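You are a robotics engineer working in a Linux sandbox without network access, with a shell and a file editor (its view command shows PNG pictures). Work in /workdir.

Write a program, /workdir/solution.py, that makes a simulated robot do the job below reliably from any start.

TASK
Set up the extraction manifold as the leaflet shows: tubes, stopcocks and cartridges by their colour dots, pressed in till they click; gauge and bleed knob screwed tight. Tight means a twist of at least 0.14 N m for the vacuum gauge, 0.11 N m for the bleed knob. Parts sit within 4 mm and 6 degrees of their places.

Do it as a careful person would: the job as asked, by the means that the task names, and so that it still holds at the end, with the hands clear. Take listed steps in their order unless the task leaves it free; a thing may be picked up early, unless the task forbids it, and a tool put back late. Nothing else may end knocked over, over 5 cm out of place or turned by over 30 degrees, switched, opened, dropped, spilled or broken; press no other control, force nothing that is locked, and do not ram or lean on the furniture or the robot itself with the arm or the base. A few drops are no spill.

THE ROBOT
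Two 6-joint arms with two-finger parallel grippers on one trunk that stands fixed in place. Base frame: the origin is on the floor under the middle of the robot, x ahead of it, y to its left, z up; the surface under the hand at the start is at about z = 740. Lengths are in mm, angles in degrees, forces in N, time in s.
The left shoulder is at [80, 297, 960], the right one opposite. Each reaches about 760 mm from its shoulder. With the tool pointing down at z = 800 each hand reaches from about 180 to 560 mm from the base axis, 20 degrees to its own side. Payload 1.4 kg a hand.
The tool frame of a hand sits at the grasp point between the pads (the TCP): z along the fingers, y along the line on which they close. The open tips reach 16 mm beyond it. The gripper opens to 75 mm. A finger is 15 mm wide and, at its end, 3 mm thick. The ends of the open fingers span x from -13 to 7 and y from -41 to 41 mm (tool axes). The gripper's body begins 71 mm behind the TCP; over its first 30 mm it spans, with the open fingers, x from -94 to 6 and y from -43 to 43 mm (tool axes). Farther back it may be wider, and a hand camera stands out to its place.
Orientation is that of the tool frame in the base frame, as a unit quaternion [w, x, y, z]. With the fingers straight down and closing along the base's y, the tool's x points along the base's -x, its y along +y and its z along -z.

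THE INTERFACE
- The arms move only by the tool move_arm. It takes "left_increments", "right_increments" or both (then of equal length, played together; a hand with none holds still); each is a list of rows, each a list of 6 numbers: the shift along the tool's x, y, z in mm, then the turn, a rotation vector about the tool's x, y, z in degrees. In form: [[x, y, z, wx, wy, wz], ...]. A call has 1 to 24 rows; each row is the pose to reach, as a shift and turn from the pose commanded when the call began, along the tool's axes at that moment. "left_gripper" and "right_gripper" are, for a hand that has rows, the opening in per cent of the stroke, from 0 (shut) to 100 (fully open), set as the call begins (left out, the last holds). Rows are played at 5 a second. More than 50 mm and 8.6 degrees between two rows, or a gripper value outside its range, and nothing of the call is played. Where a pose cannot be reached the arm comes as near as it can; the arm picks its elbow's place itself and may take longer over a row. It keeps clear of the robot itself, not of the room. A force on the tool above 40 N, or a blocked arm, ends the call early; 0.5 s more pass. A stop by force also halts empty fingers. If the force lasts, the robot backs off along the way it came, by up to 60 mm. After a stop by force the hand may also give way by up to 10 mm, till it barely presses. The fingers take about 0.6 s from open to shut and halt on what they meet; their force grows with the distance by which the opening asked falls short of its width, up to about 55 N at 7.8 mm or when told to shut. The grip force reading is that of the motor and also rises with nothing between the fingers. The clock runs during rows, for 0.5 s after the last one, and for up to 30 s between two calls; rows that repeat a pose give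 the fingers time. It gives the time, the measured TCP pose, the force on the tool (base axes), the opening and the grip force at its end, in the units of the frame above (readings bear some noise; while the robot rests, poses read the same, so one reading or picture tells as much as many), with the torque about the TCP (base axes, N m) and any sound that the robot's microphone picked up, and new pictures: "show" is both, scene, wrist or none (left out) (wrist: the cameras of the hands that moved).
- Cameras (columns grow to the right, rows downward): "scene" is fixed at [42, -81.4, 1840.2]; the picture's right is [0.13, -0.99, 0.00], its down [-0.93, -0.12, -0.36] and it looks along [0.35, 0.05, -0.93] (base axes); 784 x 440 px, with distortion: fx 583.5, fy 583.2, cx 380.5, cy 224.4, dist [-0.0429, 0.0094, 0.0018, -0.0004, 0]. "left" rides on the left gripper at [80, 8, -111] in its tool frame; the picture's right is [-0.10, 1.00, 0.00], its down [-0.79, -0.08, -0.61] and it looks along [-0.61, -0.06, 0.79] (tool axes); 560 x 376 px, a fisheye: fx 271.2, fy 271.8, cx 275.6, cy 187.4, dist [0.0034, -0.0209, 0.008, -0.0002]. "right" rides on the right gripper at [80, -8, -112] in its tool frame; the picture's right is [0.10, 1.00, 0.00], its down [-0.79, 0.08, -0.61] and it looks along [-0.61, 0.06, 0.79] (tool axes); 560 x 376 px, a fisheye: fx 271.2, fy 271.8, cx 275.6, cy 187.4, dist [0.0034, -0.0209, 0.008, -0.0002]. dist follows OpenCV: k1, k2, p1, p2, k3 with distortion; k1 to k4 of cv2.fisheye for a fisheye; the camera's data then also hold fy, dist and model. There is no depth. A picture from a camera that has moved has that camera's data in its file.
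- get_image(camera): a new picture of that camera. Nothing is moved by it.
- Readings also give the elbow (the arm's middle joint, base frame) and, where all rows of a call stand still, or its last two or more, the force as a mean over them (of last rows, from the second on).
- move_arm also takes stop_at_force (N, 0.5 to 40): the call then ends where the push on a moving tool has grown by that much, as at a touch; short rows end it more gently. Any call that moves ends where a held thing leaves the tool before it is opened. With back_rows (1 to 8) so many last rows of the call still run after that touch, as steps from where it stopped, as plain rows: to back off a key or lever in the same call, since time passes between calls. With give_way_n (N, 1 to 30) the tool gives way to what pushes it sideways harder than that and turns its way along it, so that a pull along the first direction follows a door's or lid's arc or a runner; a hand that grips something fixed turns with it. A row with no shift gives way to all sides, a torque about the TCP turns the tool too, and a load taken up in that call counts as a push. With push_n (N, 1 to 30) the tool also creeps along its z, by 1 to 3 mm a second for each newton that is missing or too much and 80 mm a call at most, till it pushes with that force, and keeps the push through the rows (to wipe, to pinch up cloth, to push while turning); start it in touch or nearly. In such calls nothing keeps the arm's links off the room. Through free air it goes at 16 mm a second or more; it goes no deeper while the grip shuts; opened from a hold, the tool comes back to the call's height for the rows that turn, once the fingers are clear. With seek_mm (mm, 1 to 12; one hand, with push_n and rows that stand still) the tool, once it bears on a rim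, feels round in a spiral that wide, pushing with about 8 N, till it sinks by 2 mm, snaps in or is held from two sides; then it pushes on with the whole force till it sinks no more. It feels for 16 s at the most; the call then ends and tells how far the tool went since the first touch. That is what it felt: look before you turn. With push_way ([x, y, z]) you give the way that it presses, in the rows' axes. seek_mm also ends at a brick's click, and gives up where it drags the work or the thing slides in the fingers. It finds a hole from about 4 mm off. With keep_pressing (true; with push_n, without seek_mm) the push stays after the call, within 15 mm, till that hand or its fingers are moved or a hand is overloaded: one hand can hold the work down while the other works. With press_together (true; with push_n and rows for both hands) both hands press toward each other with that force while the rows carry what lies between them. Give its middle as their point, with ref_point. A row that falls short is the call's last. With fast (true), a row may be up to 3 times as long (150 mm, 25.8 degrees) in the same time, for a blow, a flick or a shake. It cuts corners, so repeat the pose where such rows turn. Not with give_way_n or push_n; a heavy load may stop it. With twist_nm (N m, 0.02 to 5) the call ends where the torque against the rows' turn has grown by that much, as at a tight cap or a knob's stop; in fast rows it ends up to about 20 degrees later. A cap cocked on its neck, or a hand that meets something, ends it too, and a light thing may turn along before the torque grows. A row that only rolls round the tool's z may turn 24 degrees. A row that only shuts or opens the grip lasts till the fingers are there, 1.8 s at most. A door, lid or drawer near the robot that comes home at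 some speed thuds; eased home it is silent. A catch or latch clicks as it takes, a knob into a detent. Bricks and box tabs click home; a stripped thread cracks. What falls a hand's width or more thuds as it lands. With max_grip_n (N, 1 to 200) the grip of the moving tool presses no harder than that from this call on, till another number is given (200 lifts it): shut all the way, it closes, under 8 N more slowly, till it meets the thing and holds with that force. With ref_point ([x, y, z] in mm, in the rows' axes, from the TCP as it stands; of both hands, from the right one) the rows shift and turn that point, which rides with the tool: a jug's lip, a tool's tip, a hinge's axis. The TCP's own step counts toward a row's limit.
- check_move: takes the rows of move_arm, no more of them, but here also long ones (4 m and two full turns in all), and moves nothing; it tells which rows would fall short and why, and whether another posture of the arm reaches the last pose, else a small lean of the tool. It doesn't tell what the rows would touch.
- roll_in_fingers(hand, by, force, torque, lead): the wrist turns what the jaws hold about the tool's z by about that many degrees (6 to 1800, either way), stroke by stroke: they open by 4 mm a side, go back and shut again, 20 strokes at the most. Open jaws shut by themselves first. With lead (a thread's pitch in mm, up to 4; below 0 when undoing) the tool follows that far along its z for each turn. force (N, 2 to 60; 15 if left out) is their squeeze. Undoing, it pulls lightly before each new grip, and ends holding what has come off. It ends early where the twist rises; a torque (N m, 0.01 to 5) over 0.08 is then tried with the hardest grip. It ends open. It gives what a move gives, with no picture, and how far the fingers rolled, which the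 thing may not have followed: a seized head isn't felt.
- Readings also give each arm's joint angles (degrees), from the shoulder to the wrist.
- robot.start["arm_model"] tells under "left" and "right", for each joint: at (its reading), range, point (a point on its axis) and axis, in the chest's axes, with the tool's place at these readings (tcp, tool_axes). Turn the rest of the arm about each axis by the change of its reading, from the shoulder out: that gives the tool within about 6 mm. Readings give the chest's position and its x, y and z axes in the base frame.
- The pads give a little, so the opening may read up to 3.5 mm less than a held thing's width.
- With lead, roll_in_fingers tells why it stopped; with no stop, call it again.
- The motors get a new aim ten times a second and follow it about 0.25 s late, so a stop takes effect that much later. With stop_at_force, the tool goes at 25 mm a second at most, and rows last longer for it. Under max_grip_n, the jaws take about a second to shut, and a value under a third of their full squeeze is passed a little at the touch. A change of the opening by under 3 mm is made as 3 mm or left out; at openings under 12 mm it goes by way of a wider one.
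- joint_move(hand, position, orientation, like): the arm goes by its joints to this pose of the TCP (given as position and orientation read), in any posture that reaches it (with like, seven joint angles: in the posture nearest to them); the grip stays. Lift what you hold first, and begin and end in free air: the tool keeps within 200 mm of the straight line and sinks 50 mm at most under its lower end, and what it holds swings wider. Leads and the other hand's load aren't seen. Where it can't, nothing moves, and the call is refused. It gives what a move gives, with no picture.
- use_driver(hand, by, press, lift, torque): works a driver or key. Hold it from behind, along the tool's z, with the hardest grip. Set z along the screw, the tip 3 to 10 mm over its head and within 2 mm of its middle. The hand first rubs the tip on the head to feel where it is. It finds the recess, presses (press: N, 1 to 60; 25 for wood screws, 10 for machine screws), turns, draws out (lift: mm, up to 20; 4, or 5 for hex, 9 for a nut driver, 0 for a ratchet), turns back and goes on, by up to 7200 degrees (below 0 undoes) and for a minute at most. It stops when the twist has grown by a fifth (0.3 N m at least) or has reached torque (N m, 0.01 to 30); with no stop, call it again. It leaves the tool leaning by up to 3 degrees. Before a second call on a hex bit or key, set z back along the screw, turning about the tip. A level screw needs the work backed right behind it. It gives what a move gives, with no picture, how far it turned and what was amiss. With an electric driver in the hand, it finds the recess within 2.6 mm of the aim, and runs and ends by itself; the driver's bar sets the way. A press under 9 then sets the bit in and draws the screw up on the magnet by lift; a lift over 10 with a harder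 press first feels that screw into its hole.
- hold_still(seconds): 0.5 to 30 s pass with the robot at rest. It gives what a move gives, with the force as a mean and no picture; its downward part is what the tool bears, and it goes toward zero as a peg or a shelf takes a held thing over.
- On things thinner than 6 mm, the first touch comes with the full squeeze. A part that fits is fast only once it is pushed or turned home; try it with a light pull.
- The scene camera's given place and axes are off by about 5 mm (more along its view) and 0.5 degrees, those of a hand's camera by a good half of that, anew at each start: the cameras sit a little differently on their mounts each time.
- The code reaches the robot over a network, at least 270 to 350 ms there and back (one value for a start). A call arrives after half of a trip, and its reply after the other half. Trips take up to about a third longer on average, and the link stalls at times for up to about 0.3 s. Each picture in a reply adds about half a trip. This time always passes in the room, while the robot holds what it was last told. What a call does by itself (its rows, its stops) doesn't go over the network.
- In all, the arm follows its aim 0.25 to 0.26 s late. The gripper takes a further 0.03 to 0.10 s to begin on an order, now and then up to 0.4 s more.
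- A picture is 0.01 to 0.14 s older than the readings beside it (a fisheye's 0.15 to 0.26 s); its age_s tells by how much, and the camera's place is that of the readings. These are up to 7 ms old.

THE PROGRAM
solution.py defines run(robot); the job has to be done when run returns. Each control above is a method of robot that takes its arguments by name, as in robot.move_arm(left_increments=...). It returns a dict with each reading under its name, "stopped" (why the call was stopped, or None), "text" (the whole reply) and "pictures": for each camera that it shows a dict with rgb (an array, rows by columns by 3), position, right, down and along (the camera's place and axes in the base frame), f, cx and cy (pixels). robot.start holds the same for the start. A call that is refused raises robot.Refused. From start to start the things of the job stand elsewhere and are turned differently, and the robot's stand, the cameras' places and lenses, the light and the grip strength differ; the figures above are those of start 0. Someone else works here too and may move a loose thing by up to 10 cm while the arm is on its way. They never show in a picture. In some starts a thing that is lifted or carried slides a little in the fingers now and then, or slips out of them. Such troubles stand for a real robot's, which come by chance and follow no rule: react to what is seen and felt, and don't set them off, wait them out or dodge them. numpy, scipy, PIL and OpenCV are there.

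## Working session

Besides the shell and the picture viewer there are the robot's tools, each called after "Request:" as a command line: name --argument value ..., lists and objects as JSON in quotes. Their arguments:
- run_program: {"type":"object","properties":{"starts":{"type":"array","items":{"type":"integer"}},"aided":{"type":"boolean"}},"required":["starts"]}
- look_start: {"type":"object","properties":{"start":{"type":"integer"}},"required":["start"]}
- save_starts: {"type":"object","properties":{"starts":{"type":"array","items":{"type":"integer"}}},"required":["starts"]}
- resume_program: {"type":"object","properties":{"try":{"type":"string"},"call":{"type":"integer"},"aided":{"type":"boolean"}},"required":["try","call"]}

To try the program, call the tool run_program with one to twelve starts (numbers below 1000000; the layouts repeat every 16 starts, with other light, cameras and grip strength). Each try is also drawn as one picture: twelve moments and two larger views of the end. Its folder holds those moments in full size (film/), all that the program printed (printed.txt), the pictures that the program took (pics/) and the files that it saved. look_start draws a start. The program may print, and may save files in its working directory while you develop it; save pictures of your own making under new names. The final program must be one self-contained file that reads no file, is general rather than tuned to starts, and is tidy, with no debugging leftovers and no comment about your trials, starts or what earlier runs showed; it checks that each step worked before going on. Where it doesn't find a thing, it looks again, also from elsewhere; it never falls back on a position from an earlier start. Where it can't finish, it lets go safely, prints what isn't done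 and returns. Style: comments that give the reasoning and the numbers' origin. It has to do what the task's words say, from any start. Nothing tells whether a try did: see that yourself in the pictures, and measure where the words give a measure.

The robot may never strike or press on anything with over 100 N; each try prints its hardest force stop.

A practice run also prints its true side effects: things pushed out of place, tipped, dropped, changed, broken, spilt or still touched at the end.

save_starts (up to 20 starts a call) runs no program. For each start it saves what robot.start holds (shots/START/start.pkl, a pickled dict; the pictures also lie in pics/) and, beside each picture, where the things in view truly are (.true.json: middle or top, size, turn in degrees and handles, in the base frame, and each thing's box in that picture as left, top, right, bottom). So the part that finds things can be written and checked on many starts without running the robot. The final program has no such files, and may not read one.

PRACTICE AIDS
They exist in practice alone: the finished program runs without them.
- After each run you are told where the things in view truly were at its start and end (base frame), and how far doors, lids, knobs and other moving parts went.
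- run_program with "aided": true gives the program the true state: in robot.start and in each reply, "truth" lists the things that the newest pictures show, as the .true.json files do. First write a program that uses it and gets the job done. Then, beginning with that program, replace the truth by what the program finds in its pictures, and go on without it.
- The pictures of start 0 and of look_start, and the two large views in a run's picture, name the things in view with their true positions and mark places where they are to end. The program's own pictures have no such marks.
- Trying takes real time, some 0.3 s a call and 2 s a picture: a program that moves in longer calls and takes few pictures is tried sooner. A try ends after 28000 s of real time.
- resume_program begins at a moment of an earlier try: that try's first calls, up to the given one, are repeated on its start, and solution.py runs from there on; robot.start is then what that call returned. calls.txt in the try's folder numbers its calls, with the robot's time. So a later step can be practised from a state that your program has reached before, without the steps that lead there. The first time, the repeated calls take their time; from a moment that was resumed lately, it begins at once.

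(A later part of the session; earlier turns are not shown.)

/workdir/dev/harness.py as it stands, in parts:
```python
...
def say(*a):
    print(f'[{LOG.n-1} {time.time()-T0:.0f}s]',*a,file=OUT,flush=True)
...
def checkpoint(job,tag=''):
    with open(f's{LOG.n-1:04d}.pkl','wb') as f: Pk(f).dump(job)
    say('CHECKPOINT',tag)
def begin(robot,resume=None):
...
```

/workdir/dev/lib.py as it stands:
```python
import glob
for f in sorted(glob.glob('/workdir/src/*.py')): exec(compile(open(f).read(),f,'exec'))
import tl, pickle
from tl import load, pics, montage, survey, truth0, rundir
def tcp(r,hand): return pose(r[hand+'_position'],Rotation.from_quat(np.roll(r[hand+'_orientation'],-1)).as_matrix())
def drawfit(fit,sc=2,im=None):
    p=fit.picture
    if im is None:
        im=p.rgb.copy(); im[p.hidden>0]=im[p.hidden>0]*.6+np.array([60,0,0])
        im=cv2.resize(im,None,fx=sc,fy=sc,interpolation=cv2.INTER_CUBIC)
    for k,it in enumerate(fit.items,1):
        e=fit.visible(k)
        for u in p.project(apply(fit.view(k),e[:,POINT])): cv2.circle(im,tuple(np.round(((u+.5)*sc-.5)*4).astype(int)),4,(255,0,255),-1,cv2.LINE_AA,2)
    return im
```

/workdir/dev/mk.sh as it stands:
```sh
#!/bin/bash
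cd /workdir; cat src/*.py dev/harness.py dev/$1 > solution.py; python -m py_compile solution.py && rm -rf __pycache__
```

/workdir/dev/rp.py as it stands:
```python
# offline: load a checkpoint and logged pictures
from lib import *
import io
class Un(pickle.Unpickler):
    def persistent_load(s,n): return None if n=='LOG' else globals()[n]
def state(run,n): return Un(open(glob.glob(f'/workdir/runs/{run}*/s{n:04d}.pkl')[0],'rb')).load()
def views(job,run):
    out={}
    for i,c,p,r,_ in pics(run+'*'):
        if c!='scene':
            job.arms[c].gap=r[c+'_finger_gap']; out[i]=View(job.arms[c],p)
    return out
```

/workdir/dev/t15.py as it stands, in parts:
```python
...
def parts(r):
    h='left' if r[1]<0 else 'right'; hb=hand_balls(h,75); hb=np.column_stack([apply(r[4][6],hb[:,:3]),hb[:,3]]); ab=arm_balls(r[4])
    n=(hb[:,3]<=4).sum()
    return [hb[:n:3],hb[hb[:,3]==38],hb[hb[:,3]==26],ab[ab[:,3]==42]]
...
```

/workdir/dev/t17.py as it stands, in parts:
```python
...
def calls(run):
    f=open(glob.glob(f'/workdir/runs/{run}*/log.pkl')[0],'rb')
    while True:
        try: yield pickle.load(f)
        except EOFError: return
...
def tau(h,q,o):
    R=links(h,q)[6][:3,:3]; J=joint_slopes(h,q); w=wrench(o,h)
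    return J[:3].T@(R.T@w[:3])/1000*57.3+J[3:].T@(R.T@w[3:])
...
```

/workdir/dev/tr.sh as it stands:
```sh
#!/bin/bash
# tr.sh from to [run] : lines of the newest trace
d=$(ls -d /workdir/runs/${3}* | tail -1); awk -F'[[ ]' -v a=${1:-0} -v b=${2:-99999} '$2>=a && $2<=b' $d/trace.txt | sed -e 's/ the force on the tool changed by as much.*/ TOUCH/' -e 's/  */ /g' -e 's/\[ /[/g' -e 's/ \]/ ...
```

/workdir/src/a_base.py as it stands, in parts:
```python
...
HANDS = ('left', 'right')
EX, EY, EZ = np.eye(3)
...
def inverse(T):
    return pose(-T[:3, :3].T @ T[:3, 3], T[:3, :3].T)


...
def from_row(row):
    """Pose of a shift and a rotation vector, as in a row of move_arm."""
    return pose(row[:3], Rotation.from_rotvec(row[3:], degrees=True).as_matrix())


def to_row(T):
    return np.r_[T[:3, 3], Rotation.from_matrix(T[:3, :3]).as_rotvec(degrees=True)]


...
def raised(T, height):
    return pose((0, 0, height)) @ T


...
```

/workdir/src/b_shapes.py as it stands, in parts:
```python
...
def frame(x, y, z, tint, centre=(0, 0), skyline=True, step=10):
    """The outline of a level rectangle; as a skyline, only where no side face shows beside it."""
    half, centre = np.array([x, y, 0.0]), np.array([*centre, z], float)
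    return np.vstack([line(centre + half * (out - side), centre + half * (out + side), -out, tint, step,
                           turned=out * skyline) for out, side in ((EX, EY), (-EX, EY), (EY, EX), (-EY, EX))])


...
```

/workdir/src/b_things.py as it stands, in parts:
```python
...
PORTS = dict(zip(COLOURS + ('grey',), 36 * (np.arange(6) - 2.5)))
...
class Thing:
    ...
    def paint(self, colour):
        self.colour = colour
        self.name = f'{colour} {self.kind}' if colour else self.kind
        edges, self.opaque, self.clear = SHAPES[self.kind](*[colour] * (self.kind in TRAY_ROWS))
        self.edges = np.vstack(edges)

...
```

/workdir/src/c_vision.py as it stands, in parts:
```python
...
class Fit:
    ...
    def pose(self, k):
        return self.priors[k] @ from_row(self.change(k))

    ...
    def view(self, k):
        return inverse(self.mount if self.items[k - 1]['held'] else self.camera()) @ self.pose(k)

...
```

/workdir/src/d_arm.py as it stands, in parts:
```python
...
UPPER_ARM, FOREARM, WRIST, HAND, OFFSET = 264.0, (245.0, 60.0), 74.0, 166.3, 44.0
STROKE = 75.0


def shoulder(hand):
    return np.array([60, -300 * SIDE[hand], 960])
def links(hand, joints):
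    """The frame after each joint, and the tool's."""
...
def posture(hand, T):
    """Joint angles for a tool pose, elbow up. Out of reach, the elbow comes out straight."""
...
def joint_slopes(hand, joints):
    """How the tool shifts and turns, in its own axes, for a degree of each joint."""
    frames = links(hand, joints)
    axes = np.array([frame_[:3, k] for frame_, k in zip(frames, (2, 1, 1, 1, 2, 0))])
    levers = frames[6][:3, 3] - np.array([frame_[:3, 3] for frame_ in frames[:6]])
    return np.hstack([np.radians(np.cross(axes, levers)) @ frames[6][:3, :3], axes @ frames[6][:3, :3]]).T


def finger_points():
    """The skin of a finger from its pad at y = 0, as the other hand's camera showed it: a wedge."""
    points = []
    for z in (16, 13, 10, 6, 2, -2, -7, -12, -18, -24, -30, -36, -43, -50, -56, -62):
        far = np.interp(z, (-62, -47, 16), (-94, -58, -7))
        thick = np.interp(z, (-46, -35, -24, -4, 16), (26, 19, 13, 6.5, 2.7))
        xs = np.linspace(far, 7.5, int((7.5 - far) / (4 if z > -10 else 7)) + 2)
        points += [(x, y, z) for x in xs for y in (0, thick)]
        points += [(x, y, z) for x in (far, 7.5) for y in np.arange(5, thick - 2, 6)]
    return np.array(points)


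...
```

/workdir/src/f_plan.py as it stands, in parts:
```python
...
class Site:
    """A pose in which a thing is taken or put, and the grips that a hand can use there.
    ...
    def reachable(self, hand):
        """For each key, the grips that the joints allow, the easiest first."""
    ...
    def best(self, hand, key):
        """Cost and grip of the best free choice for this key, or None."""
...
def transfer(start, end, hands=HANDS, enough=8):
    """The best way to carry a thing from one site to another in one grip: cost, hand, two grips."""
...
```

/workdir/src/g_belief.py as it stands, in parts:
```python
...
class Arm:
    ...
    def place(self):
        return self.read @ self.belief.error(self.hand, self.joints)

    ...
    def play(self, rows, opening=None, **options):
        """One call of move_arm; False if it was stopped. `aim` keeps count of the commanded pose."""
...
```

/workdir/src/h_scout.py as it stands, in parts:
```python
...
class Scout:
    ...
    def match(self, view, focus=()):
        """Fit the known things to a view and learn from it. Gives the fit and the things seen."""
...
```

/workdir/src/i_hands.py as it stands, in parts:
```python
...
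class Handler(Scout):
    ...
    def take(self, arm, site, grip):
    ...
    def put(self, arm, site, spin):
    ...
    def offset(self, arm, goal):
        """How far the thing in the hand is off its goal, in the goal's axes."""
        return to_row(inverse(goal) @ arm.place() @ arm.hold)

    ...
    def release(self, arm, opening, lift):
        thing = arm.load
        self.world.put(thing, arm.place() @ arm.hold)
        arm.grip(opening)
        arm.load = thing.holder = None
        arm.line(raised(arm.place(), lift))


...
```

```bash
cd /workdir; cat > dev/t20.py <<'EOF'
from rp import *
job=state('019',270); w=job.world
for t in w.things: t.paint(t.colour)
for t in w.parts['cartridge']:
    a=Site(w,t,None,t.pose,26 if t.seat else 0,3); b=Site(w,t,w.lid,pose((PORTS[t.colour],0,62)),8,2)
    way=transfer(a,b); print(t.name,t.pose[:3,3].round(),way and (way[0],way[1],way[2].key))
    for h in HANDS:
        print('  ',h,sorted(k for k in a.reachable(h) if k in b.reachable(h) and a.best(h,k) and b.best(h,k)))
EOF
cd dev; python t20.py; ls ../runs/019_start1/*.png; W=220 ./tr.sh 199 222 019
```

```text
red cartridge [334. 248. 744.] (np.float64(10.943420165588213), 'left', (20, 45, 6))
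   left [(-65, 70, 4), (-60, 70, 4), (-55, 50, 11), (-55, 70, 4), (-50, 45, 6), (-50, 50, 11), (-50, 70, 4), (-45, 45, 6), (-45, 50, 11), (-45, 70, 4), (-40, 45, 6), (-40, 50, 11), (-40, 70, 4), (-35, 45, 6), (-35, 50, 11), (-35, 70, 4), (-30, 45, 6), (-30, 50, 11), (-30, 70, 4), (-25, 45, 6), (-25, 50, 11), (-25, 70, 4), (-20, 45, 6), (-20, 50, 11), (-20, 70, 4), (-15, 45, 6), (-15, 50, 11), (-10, 45, 6), (15, 45, 6), (15, 50, 11), (20, 45, 6), (20, 50, 11), (20, 70, 4), (25, 45, 6), (25, 50, 11), (25, 70, 4), (30, 45, 6), (30, 50, 11), (30, 70, 4), (35, 45, 6), (35, 50, 11), (35, 70, 4), (40, 45, 6), (40, 50, 11), (40, 70, 4), (45, 45, 6), (45, 50, 11), (45, 70, 4), (50, 45, 6), (50, 50, 11), (50, 70, 4), (55, 45, 6), (55, 50, 11), (55, 70, 4), (60, 45, 6), (60, 50, 11), (60, 70, 4), (65, 50, 11), (65, 70, 4), (70, 70, 4)]
   right [(35, 50, 11), (35, 70, 4), (40, 50, 11), (40, 70, 4), (45, 70, 4), (50, 70, 4), (55, 70, 4), (60, 70, 4), (70, 70, 4)]
yellow cartridge [327. 165. 744.] (np.float64(11.205892417389787), 'left', (20, 45, 6))
   left [(-45, 70, 4), (-40, 70, 4), (-35, 70, 4), (-30, 70, 4), (-25, 50, 11), (-25, 70, 4), (-20, 50, 11), (-15, 45, 6), (20, 45, 6), (20, 50, 11), (20, 70, 4), (25, 45, 6), (25, 50, 11), (25, 70, 4), (30, 45, 6), (30, 50, 11), (30, 70, 4), (35, 45, 6), (35, 50, 11), (35, 70, 4), (40, 45, 6), (40, 50, 11), (40, 70, 4), (45, 45, 6), (45, 50, 11), (45, 70, 4), (50, 50, 11), (50, 70, 4), (55, 70, 4), (60, 70, 4)]
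   right [(-40, 70, 4), (-35, 45, 6), (-35, 50, 11), (-35, 70, 4), (-30, 45, 6), (-30, 50, 11), (-30, 70, 4), (-25, 45, 6), (-25, 50, 11), (-25, 70, 4), (-20, 45, 6), (-20, 50, 11), (-20, 70, 4), (-15, 45, 6), (-15, 50, 11), (-15, 70, 4), (-10, 45, 6), (-10, 50, 11), (-5, 45, 6), (15, 50, 11), (20, 45, 6), (20, 50, 11), (20, 70, 4), (25, 45, 6), (25, 50, 11), (25, 70, 4), (30, 45, 6), (30, 50, 11), (30, 70, 4), (35, 45, 6), (35, 50, 11), (35, 70, 4), (40, 45, 6), (40, 50, 11), (40, 70, 4), (45, 45, 6), (45, 50, 11), (45, 70, 4), (50, 45, 6), (50, 50, 11), (50, 70, 4), (55, 45, 6), (55, 50, 11), (55, 70, 4), (60, 45, 6), (60, 50, 11), (60, 70, 4), (65, 50, 11), (65, 70, 4), (70, 70, 4)]
green cartridge [330. 206. 744.] (np.float64(11.505271474666046), 'left', (25, 45, 6))
   left [(25, 45, 6), (25, 50, 11), (30, 45, 6), (30, 50, 11), (30, 70, 4), (35, 45, 6), (35, 50, 11), (35, 70, 4), (40, 50, 11), (40, 70, 4), (45, 70, 4), (50, 70, 4), (55, 70, 4), (60, 70, 4), (65, 70, 4)]
   right [(25, 45, 6), (25, 50, 11), (25, 70, 4), (30, 45, 6), (30, 50, 11), (30, 70, 4), (35, 45, 6), (35, 50, 11), (35, 70, 4), (40, 50, 11), (40, 70, 4), (45, 70, 4), (50, 70, 4), (55, 70, 4), (60, 70, 4)]
blue cartridge [323. 123. 744.] (np.float64(10.844738323887256), 'right', (20, 45, 6))
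   left [(-60, 70, 4), (-55, 50, 11), (-55, 70, 4), (-50, 45, 6), (-50, 50, 11), (-50, 70, 4), (-45, 45, 6), (-45, 50, 11), (-45, 70, 4), (-40, 45, 6), (-40, 50, 11), (-40, 70, 4), (-35, 45, 6), (30, 45, 6), (30, 50, 11), (35, 45, 6), (35, 50, 11), (35, 70, 4), (40, 45, 6), (40, 50, 11), (40, 70, 4), (45, 45, 6), (45, 50, 11), (45, 70, 4), (50, 45, 6), (50, 50, 11), (50, 70, 4), (55, 45, 6), (55, 50, 11), (55, 70, 4)]
   right [(-40, 70, 4), (-35, 70, 4), (-30, 45, 6), (-30, 50, 11), (-30, 70, 4), (-25, 45, 6), (-25, 50, 11), (-25, 70, 4), (-20, 45, 6), (-20, 50, 11), (-20, 70, 4), (-15, 45, 6), (-15, 50, 11), (-15, 70, 4), (-10, 45, 6), (-10, 50, 11), (-10, 70, 4), (-5, 45, 6), (-5, 50, 11), (0, 45, 6), (10, 45, 6), (10, 50, 11), (10, 70, 4), (15, 45, 6), (15, 50, 11), (15, 70, 4), (20, 45, 6), (20, 50, 11), (20, 70, 4), (25, 45, 6), (25, 50, 11), (25, 70, 4), (30, 45, 6), (30, 50, 11), (30, 70, 4), (35, 45, 6), (35, 50, 11), (35, 70, 4), (40, 45, 6), (40, 50, 11), (40, 70, 4), (45, 45, 6), (45, 50, 11), (45, 70, 4), (50, 45, 6), (50, 50, 11), (50, 70, 4), (55, 45, 6), (55, 50, 11), (55, 70, 4), (60, 45, 6), (60, 50, 11), (60, 70, 4), (65, 50, 11), (65, 70, 4), (70, 70, 4)]
purple cartridge [370. 363. 747.] (np.float64(13.154382165023177), 'left', (75, 50, 11))
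   left [(-75, 50, 11), (-70, 50, 11), (-65, 50, 11), (-60, 50, 11), (-55, 50, 11), (50, 50, 11), (55, 50, 11), (60, 50, 11), (65, 50, 11), (70, 50, 11), (75, 50, 11)]
   right []
../runs/019_start1/film.png
[199 293s] l 16 d [-5.1 294.5 30.7] err [-1.2 0.4 -0.9] 0.4 at [394.8 293.9 975.7] F [0.7 -0.6 -1.2] T [-1 0 3] gap 17.1 
[200 295s] l 10 d [-106.7 2. -148.6] err [0.2 -0.4 -0.5] 0.5 at [288.1 295.4 827.1] F [0.3 -0.2 0.7] T [0 -2 0] gap 20.2 {open: 20.0}
[201 296s] look l d [0.1 -0.3 0.1 -0. 0.1 0.3] lid:48/96 tank:55/92 tray:255/93
[202 297s] l 2 d [0.8 2. -12.3] err [0.9 1. -0.5] 0.3 at [288.7 296.8 815.2] F [0.6 -0.3 1.1] T [5 2 4] gap 20.2 
[203 298s] l 5 d [-2.3 -0.2 -17.6] err [-1.6 0.8 -0.1] 0.4 at [286.2 296.6 797.6] F [-0.3 1.1 0.5] T [1 -1 0] gap 20.2 {stop_at_force: 10}
[204 300s] l 1 d [0.1 -0.2 -0.2] err [-1.5 0.6 -0.3] 0.4 at [286.3 296.4 797.3] F [0. -0.6 0.9] T [-1 1 0] gap 10.4 {max_grip_n: 200, open: 0.0}
[205 303s] l 4 d [0.4 -1.2 28.8] err [0.7 -1.2 -1.2] 0.1 at [286.9 295.2 826.2] F [-0.3 0. -0.3] T [-2 0 -4] gap 10.4 
[206 305s] l 4 d [0.1 -0.7 34.5] err [0.4 -0.7 -0.4] 0.2 at [287.3 294.4 860.8] F [0.2 -0.5 0.3] T [-2 0 1] gap 10.4 
[207 312s] l 18 d [100.3 -315.6 117.7] err [1.1 -0.1 -0.9] 0.4 at [386.1 -19.5 976.8] F [-1.2 2. -0.9] T [0 3 -3] gap 10.4 
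[208 314s] l 4 d [13.6 -14.6 -33.9] err [-0.3 0.1 0.1] 0.2 at [399.7 -34. 942.8] F [0.5 -0.1 1.] T [-2 2 -1] gap 10.4 
[209 315s] look l d [-1.4 1.3 1.1 -0. 0.3 -0.2] lid:177/83 tank:21/91 tray:54/86 leaflet:54/83 HELD? 0 0.0
[210 318s] l 5 d [-0.9 -2.3 -14.4] err [0.4 -1. -1.1] 0.2 at [400.4 -35.1 927.5] F [1.6 -1.8 0.5] T [1 5 -2] gap 10.4 
[211 319s] look l d [0.5 0.3 0.5 -0. -0.1 0.] lid:163/78 tank:21/88 tray:51/85 HELD? 0 0.0
[212 321s] l 1 d [0.5 0.3 -2.3] err [0.4 -0.3 -0.6] 0.1 at [400.5 -34.4 924.4] F [1.9 -1.2 -0.1] T [0 1 2] gap 10.4 
[213 322s] l 1 d [-0.2 0.5 -0.1] err [0.2 0.2 1.8] 0.4 at [400.3 -33.9 924.3] F [-1.9 2.4 -1.] T [0 -2 0] gap 10.4 
[214 326s] l 8 d [-1. 0.1 -8.8] err [-0.9 0.4 6.9] 0.4 at [399.3 -33.7 915.5] F [0.9 -0.5 -0.4] T [2 0 -2] gap 10.4 {stop_at_force: 6} stopped in row 7 (left hand): TOUCH
[214 326s] off [-0.4 -0.6 2.9 0.3 -0.1 0.1]
[215 327s] look l d [0.1 0.1 -0.2 0. -0.1 0.] lid:159/80 rack:23/74 tank:22/88 tray:53/88 HELD? 0 0.0
[215 327s] CHECKPOINT 
[216 336s] l 20 d [-0. 0.8 -4.7] err [0. 0.6 9.4] 0.7 at [399.1 -33. 911.] F [-2.4 2.4 14.4] T [7 5 0] gap 10.4 {stop_at_force: 28} heard: snap
[217 338s] l 1 d [1.2 0.8 1.6] err [1.2 0.8 1.6] 0.2 at [400.3 -32.2 912.6] F [-0.9 0.3 1.6] T [14 6 0] gap 10.4 
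[217 338s] off [-1.5 0.9 0.2 1. -0.7 0.2]
[218 339s] look l d [0.7 -1.3 -0.6 0.1 -0. 0.1] lid:152/77 rack:26/76 tank:22/88 tray:48/86 HELD? 0 0.0
[218 340s] off [-0.2 -0.3 1.2 1.1 -0.7 0.1]
[219 342s] l 1 d [-0.9 -0.8 -0.7] err [0.2 -0.1 1.5] 0.3 at [398.3 -34.3 912.9] F [-0.8 1.2 0.3] T [0 2 0] gap 17.5 {open: 17.0}
[220 343s] l 4 d [1.2 -0.3 28.8] err [1.5 -0.4 -1.2] 0.3 at [399.9 -34.7 941.8] F [-1.2 1.9 -0.5] T [-1 -1 0] gap 17.5 
[221 344s] look l d [0.2 0.5 0. -0. -0. -0.] lid:189/83 tank:21/91 tray:51/85
[221 344s] CHECKPOINT 
[221 345s] STEP green stopcock (right, (15, 29, 7, 11), 110, 110)
[222 348s] l 23 d [-12.3 508.9 34.6] err [-0.1 -0.5 1.] 0.4 at [390.6 472. 980.2] F [0.2 0. -0.7] T [0 1 4] gap 17.5 
```

```bash
cd /workdir/dev; cat t17.py | head -30; cat t18.py | head -40; grep -h "stop_at_force': 28" ../runs/019*/trace.txt | cut -c1-260
```

```text
from lib import *
import sys
np.set_printoptions(precision=2,suppress=True,linewidth=200)
def calls(run):
    f=open(glob.glob(f'/workdir/runs/{run}*/log.pkl')[0],'rb')
    while True:
        try: yield pickle.load(f)
        except EOFError: return
def wrench(o,h): return np.r_[o[h+'_wrist_force'],o[h+'_ft_torque']]
def tau(h,q,o):
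    R=links(h,q)[6][:3,:3]; J=joint_slopes(h,q); w=wrench(o,h)
    return J[:3].T@(R.T@w[:3])/1000*57.3+J[3:].T@(R.T@w[3:])
if __name__=='__main__':
  X=[];Y=[]
  for run in sys.argv[1:]:
    aim={}
    for n,name,kw,o in calls(run):
        for h in HANDS:
            if h+'_position' not in o: continue
            T=tcp(o,h)
            if h not in aim: aim[h]=T
            if name=='move_arm' and h+'_increments' in kw:
                aim[h]=aim[h]@from_row(np.array(kw[h+'_increments'][-1]))
                if o['stopped'] or 'push_n' in kw or 'out of reach' in o['text']: aim[h]=T; continue
                q=posture(h,T); d=np.linalg.solve(joint_slopes(h,q),to_row(inverse(T)@aim[h])); t=tau(h,q,o)
                if np.linalg.norm(wrench(o,h)[:3])<2.5 and np.abs(wrench(o,h)[3:]).max()<.12: aim[h]=aim[h]@from_row(.3*to_row(inverse(aim[h])@T))
                else: X.append(t); Y.append(d)
                if np.linalg.norm(wrench(o,h)[:3])>12: print(run,n,wrench(o,h),d,t)
  X=np.array(X);Y=np.array(Y)
  for j in range(6):
from t17 import *
h='right'; aim=None; X=[];Y=[]
for n,name,kw,o in calls('018'):
    T=tcp(o,h)
    if aim is None: aim=T
    if name=='move_arm':
        aim=aim@from_row(np.array(kw[h+'_increments'][-1])); q=posture(h,T)
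        d=posture(h,aim)-q; t=tau(h,q,o); X.append(t); Y.append(d)
        if n%6 in(2,5): print(n,wrench(o,h),d,t,o['stopped'])
X=np.array(X);Y=np.array(Y)
for j in range(6):
    a=np.polyfit(X[:,j],Y[:,j],1); print(j,len(X),'deg/Nm',-a[0].round(3),'k',(-57.3/a[0]).round(0),'range',X[:,j].std().round(2),'res',(Y[:,j]-np.polyval(a,X[:,j])).std().round(2))
[193 280s] l 20 d [-0.1  1.1 -3.7] err [-0.   1.2 10.6] 0.3 at [398.   3. 912.] F [ 0.   0.5 17.9] T [ 3 16 -2] gap 10.1 {'stop_at_force': 28} heard: snap
[216 336s] l 20 d [-0.   0.8 -4.7] err [0.  0.6 9.4] 0.7 at [399.1 -33.  911. ] F [-2.4  2.4 14.4] T [7 5 0] gap 10.4 {'stop_at_force': 28} heard: snap
[242 401s] r 20 d [-1.2 -0.4 -3.7] err [-1.  -0.3 10.4] 0.6 at [404.5 -70.7 910.6] F [-2.7 -1.4 19.6] T [-5 11 -1] gap 10.3 {'stop_at_force': 28} heard: snap
[265 450s] r 20 d [-1.5 -0.7 -3.9] err [-0.4 -0.8 10.3] 0.4 at [ 413.1 -178.5  904.2] F [ 0.   0.4 20.8] T [-4 -3  2] gap 11.3 {'stop_at_force': 28} heard: snap
```

```bash
cd /workdir/dev; cat > t21.py <<'EOF'
from t17 import *
prev={}
for n,name,kw,o in calls('019'):
    for h in HANDS:
        if h+'_position' not in o: continue
        T=tcp(o,h)
        if name=='move_arm' and kw.get('stop_at_force')==28 and h+'_increments' in kw:
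            aim=prev[h]@from_row(np.array(kw[h+'_increments'][-1])); q=posture(h,T); d=posture(h,aim)-q; t=tau(h,q,o)
            print(n,q.round(),'\n  d',d,'\n  tau',t,'\n  k',(-t/np.radians(d)).round(), 'K*d',np.radians(d)*[80,80,80,10,10,10])
        prev[h]=T
EOF
python t21.py; sed -n 30,50p t17.py; grep -n "stop_at_force" ../runs/019*/calls.txt | head -3; python - <<'EOF'
import sys; sys.path.insert(0,'/workdir/dev')
import os; os.chdir('/workdir/dev')
from t17 import *
for n,name,kw,o in calls('019'):
    if n in (214,216): print(o['text']); print(o.keys())
EOF
```

```text
193 [42. 38. 68. 60. 98. 21.] 
  d [ 0.13  0.75  1.15 -1.55  0.1   0.17] 
  tau [ 0.15 -7.61 -4.63 -0.12  0.1   0.07] 
  k [-65. 583. 230.  -5. -57. -24.] K*d [ 0.19  1.05  1.61 -0.27  0.02  0.03]
216 [ 45.  46.  55.  67. 100.  34.] 
  d [ 0.01  0.96  0.41 -0.69 -0.11 -0.02] 
  tau [ 0.01 -6.36 -3.01  0.66  0.1   0.12] 
  k [-56. 380. 422.  55.  50. 413.] K*d [ 0.02  1.34  0.57 -0.12 -0.02 -0.  ]
242 [34. 28. 84. 53. 93. 10.] 
  d [-0.09  1.16  0.59 -1.17 -0.13 -0.03] 
  tau [ 0.12 -7.46 -4.31  0.47  0.03 -0.01] 
  k [ 78. 367. 419.  23.  12. -20.] K*d [-0.13  1.63  0.82 -0.2  -0.02 -0.01]
265 [19. 29. 84. 62. 92.  5.] 
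  d [ 0.07  0.9   1.03 -1.6  -0.07 -0.04] 
  tau [ 0.16 -7.36 -4.7   0.48 -0.   -0.03] 
  k [-134.  467.  261.   17.   -1.  -40.] K*d [ 0.1   1.26  1.44 -0.28 -0.01 -0.01]
  for j in range(6):
    a=np.polyfit(X[:,j],Y[:,j],1); print(j,len(X),'deg/Nm',-a[0].round(3),'k',(-57.3/a[0]).round(0),'range',X[:,j].std().round(2),'res',(Y[:,j]-np.polyval(a,X[:,j])).std().round(2))
time: 429.8
left_position: [401.1, -35.9, 918.2]
left_orientation: [0.137, 0.087, 0.987, 0.003]
left_wrist_force: [0.9, -0.5, -0.4]
left_ft_torque: [0.02, 0.0, -0.02]
left_finger_gap: 10.4
left_finger_force: 56.7
left_joint angles: [45.3, 47.0, 0.0, 51.6, 69.4, 100.4, 34.2]
left_elbow: [209.9, 149.1, 1140.1]
right_position: [272.4, -557.0, 972.8]
right_orientation: [0.142, 0.421, 0.892, -0.086]
right_wrist_force: [1.0, 0.1, -0.2]
right_ft_torque: [0.0, 0.02, -0.01]
right_finger_gap: 33.7
right_finger_force: 0.0
right_joint angles: [-49.4, 5.4, 0.0, 100.3, 55.4, 92.3, 0.8]
right_elbow: [89.1, -333.8, 1223.0]
left joints allow a turn about the tool's z of: [160.0, -80.0]
chest position: [-0.0, 0.2, 959.9]
chest axes: [[1.0, 0.0, 0.0], [0.0, 1.0, 0.0], [0.0, 0.0, 1.0]]
stopped in row 7 (left hand): the force on the tool changed by as much as was asked; the commanded pose now lies on the row's line, as far along as the tool got
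dict_keys(['stopped', 'text', 'time', 'left_position', 'left_orientation', 'left_wrist_force', 'left_ft_torque', 'left_finger_gap', 'left_finger_force', 'left_joint angles', 'left_elbow', 'right_position', 'right_orientation', 'right_wrist_force', 'right_ft_torque', 'right_finger_gap', 'right_finger_force', 'right_joint angles', 'right_elbow', "left joints allow a turn about the tool's z of", 'chest position', 'chest axes', 'stopped in row 7 (left hand)', 'pictures'])
time: 435.4
left_position: [401.1, -35.3, 913.6]
left_orientation: [0.142, 0.086, 0.986, 0.0]
left_wrist_force: [-2.4, 2.4, 14.4]
left_ft_torque: [0.07, 0.05, 0.0]
left_finger_gap: 10.4
left_finger_force: 57.0
left_joint angles: [45.2, 46.0, 0.0, 54.6, 66.9, 100.5, 34.1]
left_elbow: [208.2, 151.1, 1144.0]
right_position: [272.4, -557.0, 972.8]
right_orientation: [0.142, 0.421, 0.892, -0.086]
right_wrist_force: [-0.1, -0.8, 0.1]
right_ft_torque: [0.01, -0.01, -0.03]
right_finger_gap: 33.7
right_finger_force: 0.0
right_joint angles: [-49.4, 5.4, 0.0, 100.3, 55.4, 92.3, 0.8]
right_elbow: [89.1, -333.8, 1223.0]
left joints allow a turn about the tool's z of: [160.0, -80.0]
chest position: [-0.2, 0.2, 959.9]
chest axes: [[1.0, 0.0, 0.0003], [0.0, 1.0, 0.0], [-0.0003, 0.0, 1.0]]
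heard: snap
dict_keys(['stopped', 'text', 'time', 'left_position', 'left_orientation', 'left_wrist_force', 'left_ft_torque', 'left_finger_gap', 'left_finger_force', 'left_joint angles', 'left_elbow', 'right_position', 'right_orientation', 'right_wrist_force', 'right_ft_torque', 'right_finger_gap', 'right_finger_force', 'right_joint angles', 'right_elbow', "left joints allow a turn about the tool's z of", 'chest position', 'chest axes', 'heard', 'pictures'])
```

```bash
cd /workdir/dev; python t18.py | tail -22; cat x5.py | head -40
```

```text
281 [ 1.   -1.2   1.   -0.04  0.26  0.07] [-0.02  0.14 -0.08  0.06 -0.4  -0.16] [-0.46 -0.11 -0.1   0.05 -0.08  0.11] None
284 [-5.4  -0.3   2.9  -0.18 -0.34 -0.24] [-0.33  0.09  0.16 -0.39 -0.1   0.  ] [ 0.95 -0.34  1.13  0.2   0.42  0.02] None
287 [-6.7  -8.9   9.8  -0.14 -0.34 -0.18] [-0.07  0.12 -0.1   0.87  0.33 -0.2 ] [-0.82 -1.66  1.74  0.05  0.23 -0.06] None
290 [ 4.1   2.9  -3.3   0.07  0.29  0.25] [-0.03 -0.54  0.18 -0.39  0.25  0.28] [ 0.01  0.46 -1.08 -0.15 -0.11 -0.01] None
293 [ 4.4   4.4   0.6   0.12  0.06 -0.07] [ 0.11 -0.03  0.53  0.56  0.02 -0.12] [ 0.   -1.14 -2.57 -1.09 -0.08 -0.01] None
296 [-8.8  -8.1   5.9  -0.15 -0.57 -0.2 ] [ 0.05  0.01 -0.09 -1.35  0.61  0.58] [-0.16 -0.42  2.99  0.7   0.27 -0.13] None
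299 [ 3.5  -0.2   3.5  -0.04  0.31  0.16] [-0.15 -0.2  -0.11  3.26  0.08  0.  ] [-0.71 -1.27 -1.7  -0.71 -0.08  0.02] None
302 [-1.   -2.   -0.3  -0.06  0.03  0.08] [-0.18  0.01  0.05 -2.83 -0.11 -0.13] [-0.19  0.44  0.87  0.41 -0.04 -0.01] None
305 [-0.9  -2.1   3.2   0.07  0.1   0.18] [-0.16  0.02  0.04 -0.06  2.46 -0.14] [-0.14 -0.66  0.07 -0.1   0.29  0.02] None
308 [ 2.1   3.7  -5.9   0.08 -0.19 -0.14] [-0.02 -0.06  0.03  0.11 -2.42  0.09] [ 0.29  1.06 -0.37  0.04 -0.37 -0.11] None
311 [-1.6  -2.6   2.4  -0.15 -0.61  0.18] [-0.17  0.02  0.05 -0.15 -0.15  3.57] [-0.09 -0.79  0.09 -0.36 -0.04 -0.6 ] None
314 [ 2.7   2.1   0.2   0.01  0.6  -0.24] [ 0.05  0.05 -0.08 -0.01  0.1  -3.51] [-0.35 -0.08 -0.9  -0.08 -0.13  0.53] None
0 37 deg/Nm 0.009 k 6262.0 range 0.4 res 0.11
1 37 deg/Nm 0.051 k 1131.0 range 0.54 res 0.16
2 37 deg/Nm 0.042 k 1364.0 range 1.12 res 0.14
3 37 deg/Nm 1.204 k 48.0 range 0.36 res 0.76
4 37 deg/Nm -2.281 k -25.0 range 0.17 res 0.57
5 37 deg/Nm 5.543 k 10.0 range 0.16 res 0.38
def run(robot):
    robot,job=begin(robot,('015',278)); w=job.world; t=w.gauge; arm=job.arms['right']
    arm.grip(0,max_grip_n=200); base=arm.aim; q=posture('right',base); J=joint_slopes('right',q)
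    for j,a in enumerate((.4,.6,.8,3,3,4)):
        for s in (.5,1,0,-.5,-1,0):
            dq=np.zeros(6); dq[j]=a*s; T=links('right',q+dq)[6]
            r=to_row(inverse(arm.aim)@T); arm.play([r/2,r,r])
```

```bash
cd /workdir; python - <<'EOF'
import re
p='src/d_arm.py'; s=open(p).read()
s=s.replace('''STROKE = 75.0
''','''STROKE = 75.0
# How hard each joint pulls toward its aim, in N m a radian, from pressing on fixed things.
STIFFNESS = np.array([400, 400, 350, 10, 10, 10])
''')
s=s.replace('''def finger_points():''','''def straining(hand, T, force, point):
    """The aim at which a tool that is held at T pushes with a force, given in the base's axes, on a point."""
    joints = posture(hand, T)
    force = T[:3, :3].T @ force
    wrench = np.r_[np.degrees(force), np.cross(point, force)] / 1000
    return links(hand, joints + np.degrees(wrench @ joint_slopes(hand, joints) / STIFFNESS))[6]


def finger_points():''')
open(p,'w').write(s)
EOF
cat > dev/x7.py <<'EOF'
def pick(a,b,h,key):
    return a.best(h,key)[1],b.best(h,key)[1]
def press(job,arm,force,travel=3):
    start=arm.read; aim=arm.aim
    rows=[to_row(inverse(aim)@straining(arm.hand,raised(start,-travel*s),-EZ*force*s,arm.hold[:3,3])) for s in np.linspace(0,1,9)[1:]]
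    arm.play(rows,stop_at_force=35); job.match(arm.view())
    r=to_row(inverse(arm.aim)@arm.read); arm.play([r/2,r])
def step(job,t,h,key,off=0,seek=False):
    w=job.world; s2=2; a=Site(w,t,None,t.pose,26,3); b=Site(w,t,w.lid,pose((PORTS[t.colour]+off,0,62)),8,s2)
    g1,g2=pick(a,b,h,key); arm=job.arms[h]; spin=g2.frame@inverse(g1.frame)
    say('STEP',t.name,h,key,g1.azimuth,g2.azimuth)
    job.take(arm,a,g1); job.put(arm,b,spin); say('off',job.offset(arm,b.place()@spin)); job.match(arm.view()); checkpoint(job)
    if seek:
        arm.play([np.zeros(6)]*3,push_n=10,seek_mm=5,push_way=(arm.read[:3,:3].T@-EZ).tolist()); say(arm.text[-400:])
        say('off',job.offset(arm,b.place()@spin)); job.match(arm.view()); say('off',job.offset(arm,b.place()@spin))
    press(job,arm,25)
    say('off',job.offset(arm,b.place()@spin)); job.match(arm.view()); say('off',job.offset(arm,b.place()@spin))
    job.release(arm,g2.span+2*s2,b.lift)
    t.pose=w.lid.pose@pose((PORTS[t.colour],0,62)); t.seat=w.lid
    job.match(arm.view()); checkpoint(job)
def run(robot):
    robot,job=begin(robot,('019',270)); w=job.world; c=w.parts['cartridge']
    try:
        step(job,c[0],'left',(20,45,6))
        step(job,c[1],'right',(-30,45,6),3,True)
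        step(job,c[2],'right',(45,70,4))
    except Exception: traceback.print_exc(file=sys.stdout)
EOF
dev/mk.sh x7.py
```

```text
(no output)
```

Request:
resume_program --try "019_start1" --call 270

```text
start 1: the program ran to its end; ended at 714 s after 79 calls; force stops 0; side effects: spe cartridge green is still touched; picture: runs/020_start1/film.png
truly, at the start (base frame, mm): manifold rack middle [404.0, -276.0, 794.0], turned 4.0 degrees; manifold lid middle [564.0, -378.0, 761.0], turned -172.0 degrees; red collection tube middle [377.0, 203.0, 794.0], turned -95.0 degrees; yellow collection tube middle [369.0, 119.0, 794.0], turned -95.0 degrees; green collection tube middle [385.0, 286.0, 794.0], turned -95.0 degrees; blue collection tube middle [373.0, 161.0, 794.0], turned -95.0 degrees; purple collection tube middle [381.0, 245.0, 794.0], turned -95.0 degrees; red stopcock middle [275.0, 170.0, 779.0], turned -95.0 degrees; red extraction cartridge middle [334.0, 249.0, 781.0], turned -95.0 degrees; yellow stopcock middle [287.0, 296.0, 779.0], turned -95.0 degrees; yellow extraction cartridge middle [326.0, 166.0, 781.0], turned -95.0 degrees; green stopcock middle [271.0, 129.0, 779.0], turned -95.0 degrees; green extraction cartridge middle [330.0, 207.0, 781.0], turned -95.0 degrees; blue stopcock middle [283.0, 254.0, 779.0], turned -95.0 degrees; blue extraction cartridge middle [322.0, 124.0, 781.0], turned -95.0 degrees; purple stopcock middle [279.0, 212.0, 779.0], turned -95.0 degrees
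truly, at the end (base frame, mm): manifold rack middle [408.0, -86.0, 804.0], turned -85.0 degrees; manifold lid middle [405.0, -86.0, 865.0], turned -85.0 degrees; green collection tube middle [385.0, 286.0, 794.0], turned -95.0 degrees; blue collection tube middle [373.0, 161.0, 794.0], turned -95.0 degrees; purple collection tube middle [381.0, 244.0, 794.0], turned -95.0 degrees; red stopcock middle [394.0, 4.0, 896.0], turned -85.0 degrees; red extraction cartridge middle [395.0, 5.0, 943.0], turned -124.0 degrees; yellow stopcock middle [397.0, -32.0, 896.0], turned -83.0 degrees; yellow extraction cartridge middle [397.0, -23.0, 945.0], turned 37.0 degrees; green stopcock middle [400.0, -68.0, 896.0], turned -85.0 degrees; green extraction cartridge middle [402.0, -69.0, 942.0], turned -124.0 degrees; blue stopcock middle [283.0, 254.0, 779.0], turned -95.0 degrees; blue extraction cartridge middle [322.0, 124.0, 781.0], turned -95.0 degrees; purple stopcock middle [279.0, 212.0, 779.0], turned -95.0 degrees; purple extraction cartridge middle [355.0, 397.0, 749.0], turned -66.0 degrees; blanking stopper middle [413.0, -175.0, 891.0], turned -145.0 degrees
Traceback (most recent call last):
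  File "solution.py", line 1623, in run
    step(job,c[2],'right',(45,70,4))
    ~~~~^^^^^^^^^^^^^^^^^^^^^^^^^^^^
  File "solution.py", line 1613, in step
    press(job,arm,25)
    ~~~~~^^^^^^^^^^^^
  File "solution.py", line 1604, in press
    r=to_row(inverse(arm.aim)@arm.read); arm.play([r/2,r])
                                         ~~~~~~~~^^^^^^^^^
  File "solution.py", line 1574, in play
    r0=self.read; a0=self.aim; ok=_play(self,rows,opening,**o); want=a0@from_row(np.array(rows[-1],float))
                                  ~~~~~^^^^^^^^^^^^^^^^^^^^^^^
  File "solution.py", line 1195, in play
    self.note(self.robot.move_arm(**{self.hand + '_increments': np.round(rows, 3).tolist()}, **options))
              ~~~~~~~~~~~~~~~~~~~^^^^^^^^^^^^^^^^^^^^^^^^^^^^^^^^^^^^^^^^^^^^^^^^^^^^^^^^^^^^^^^^^^^^^^
  File "solution.py", line 1536, in call
    try: out=getattr(s.r,name)(**kw)
             ~~~~~~~~~~~~~~~~~^^^^^^
Refused: row 1 steps farther than a row can; nothing moved
```

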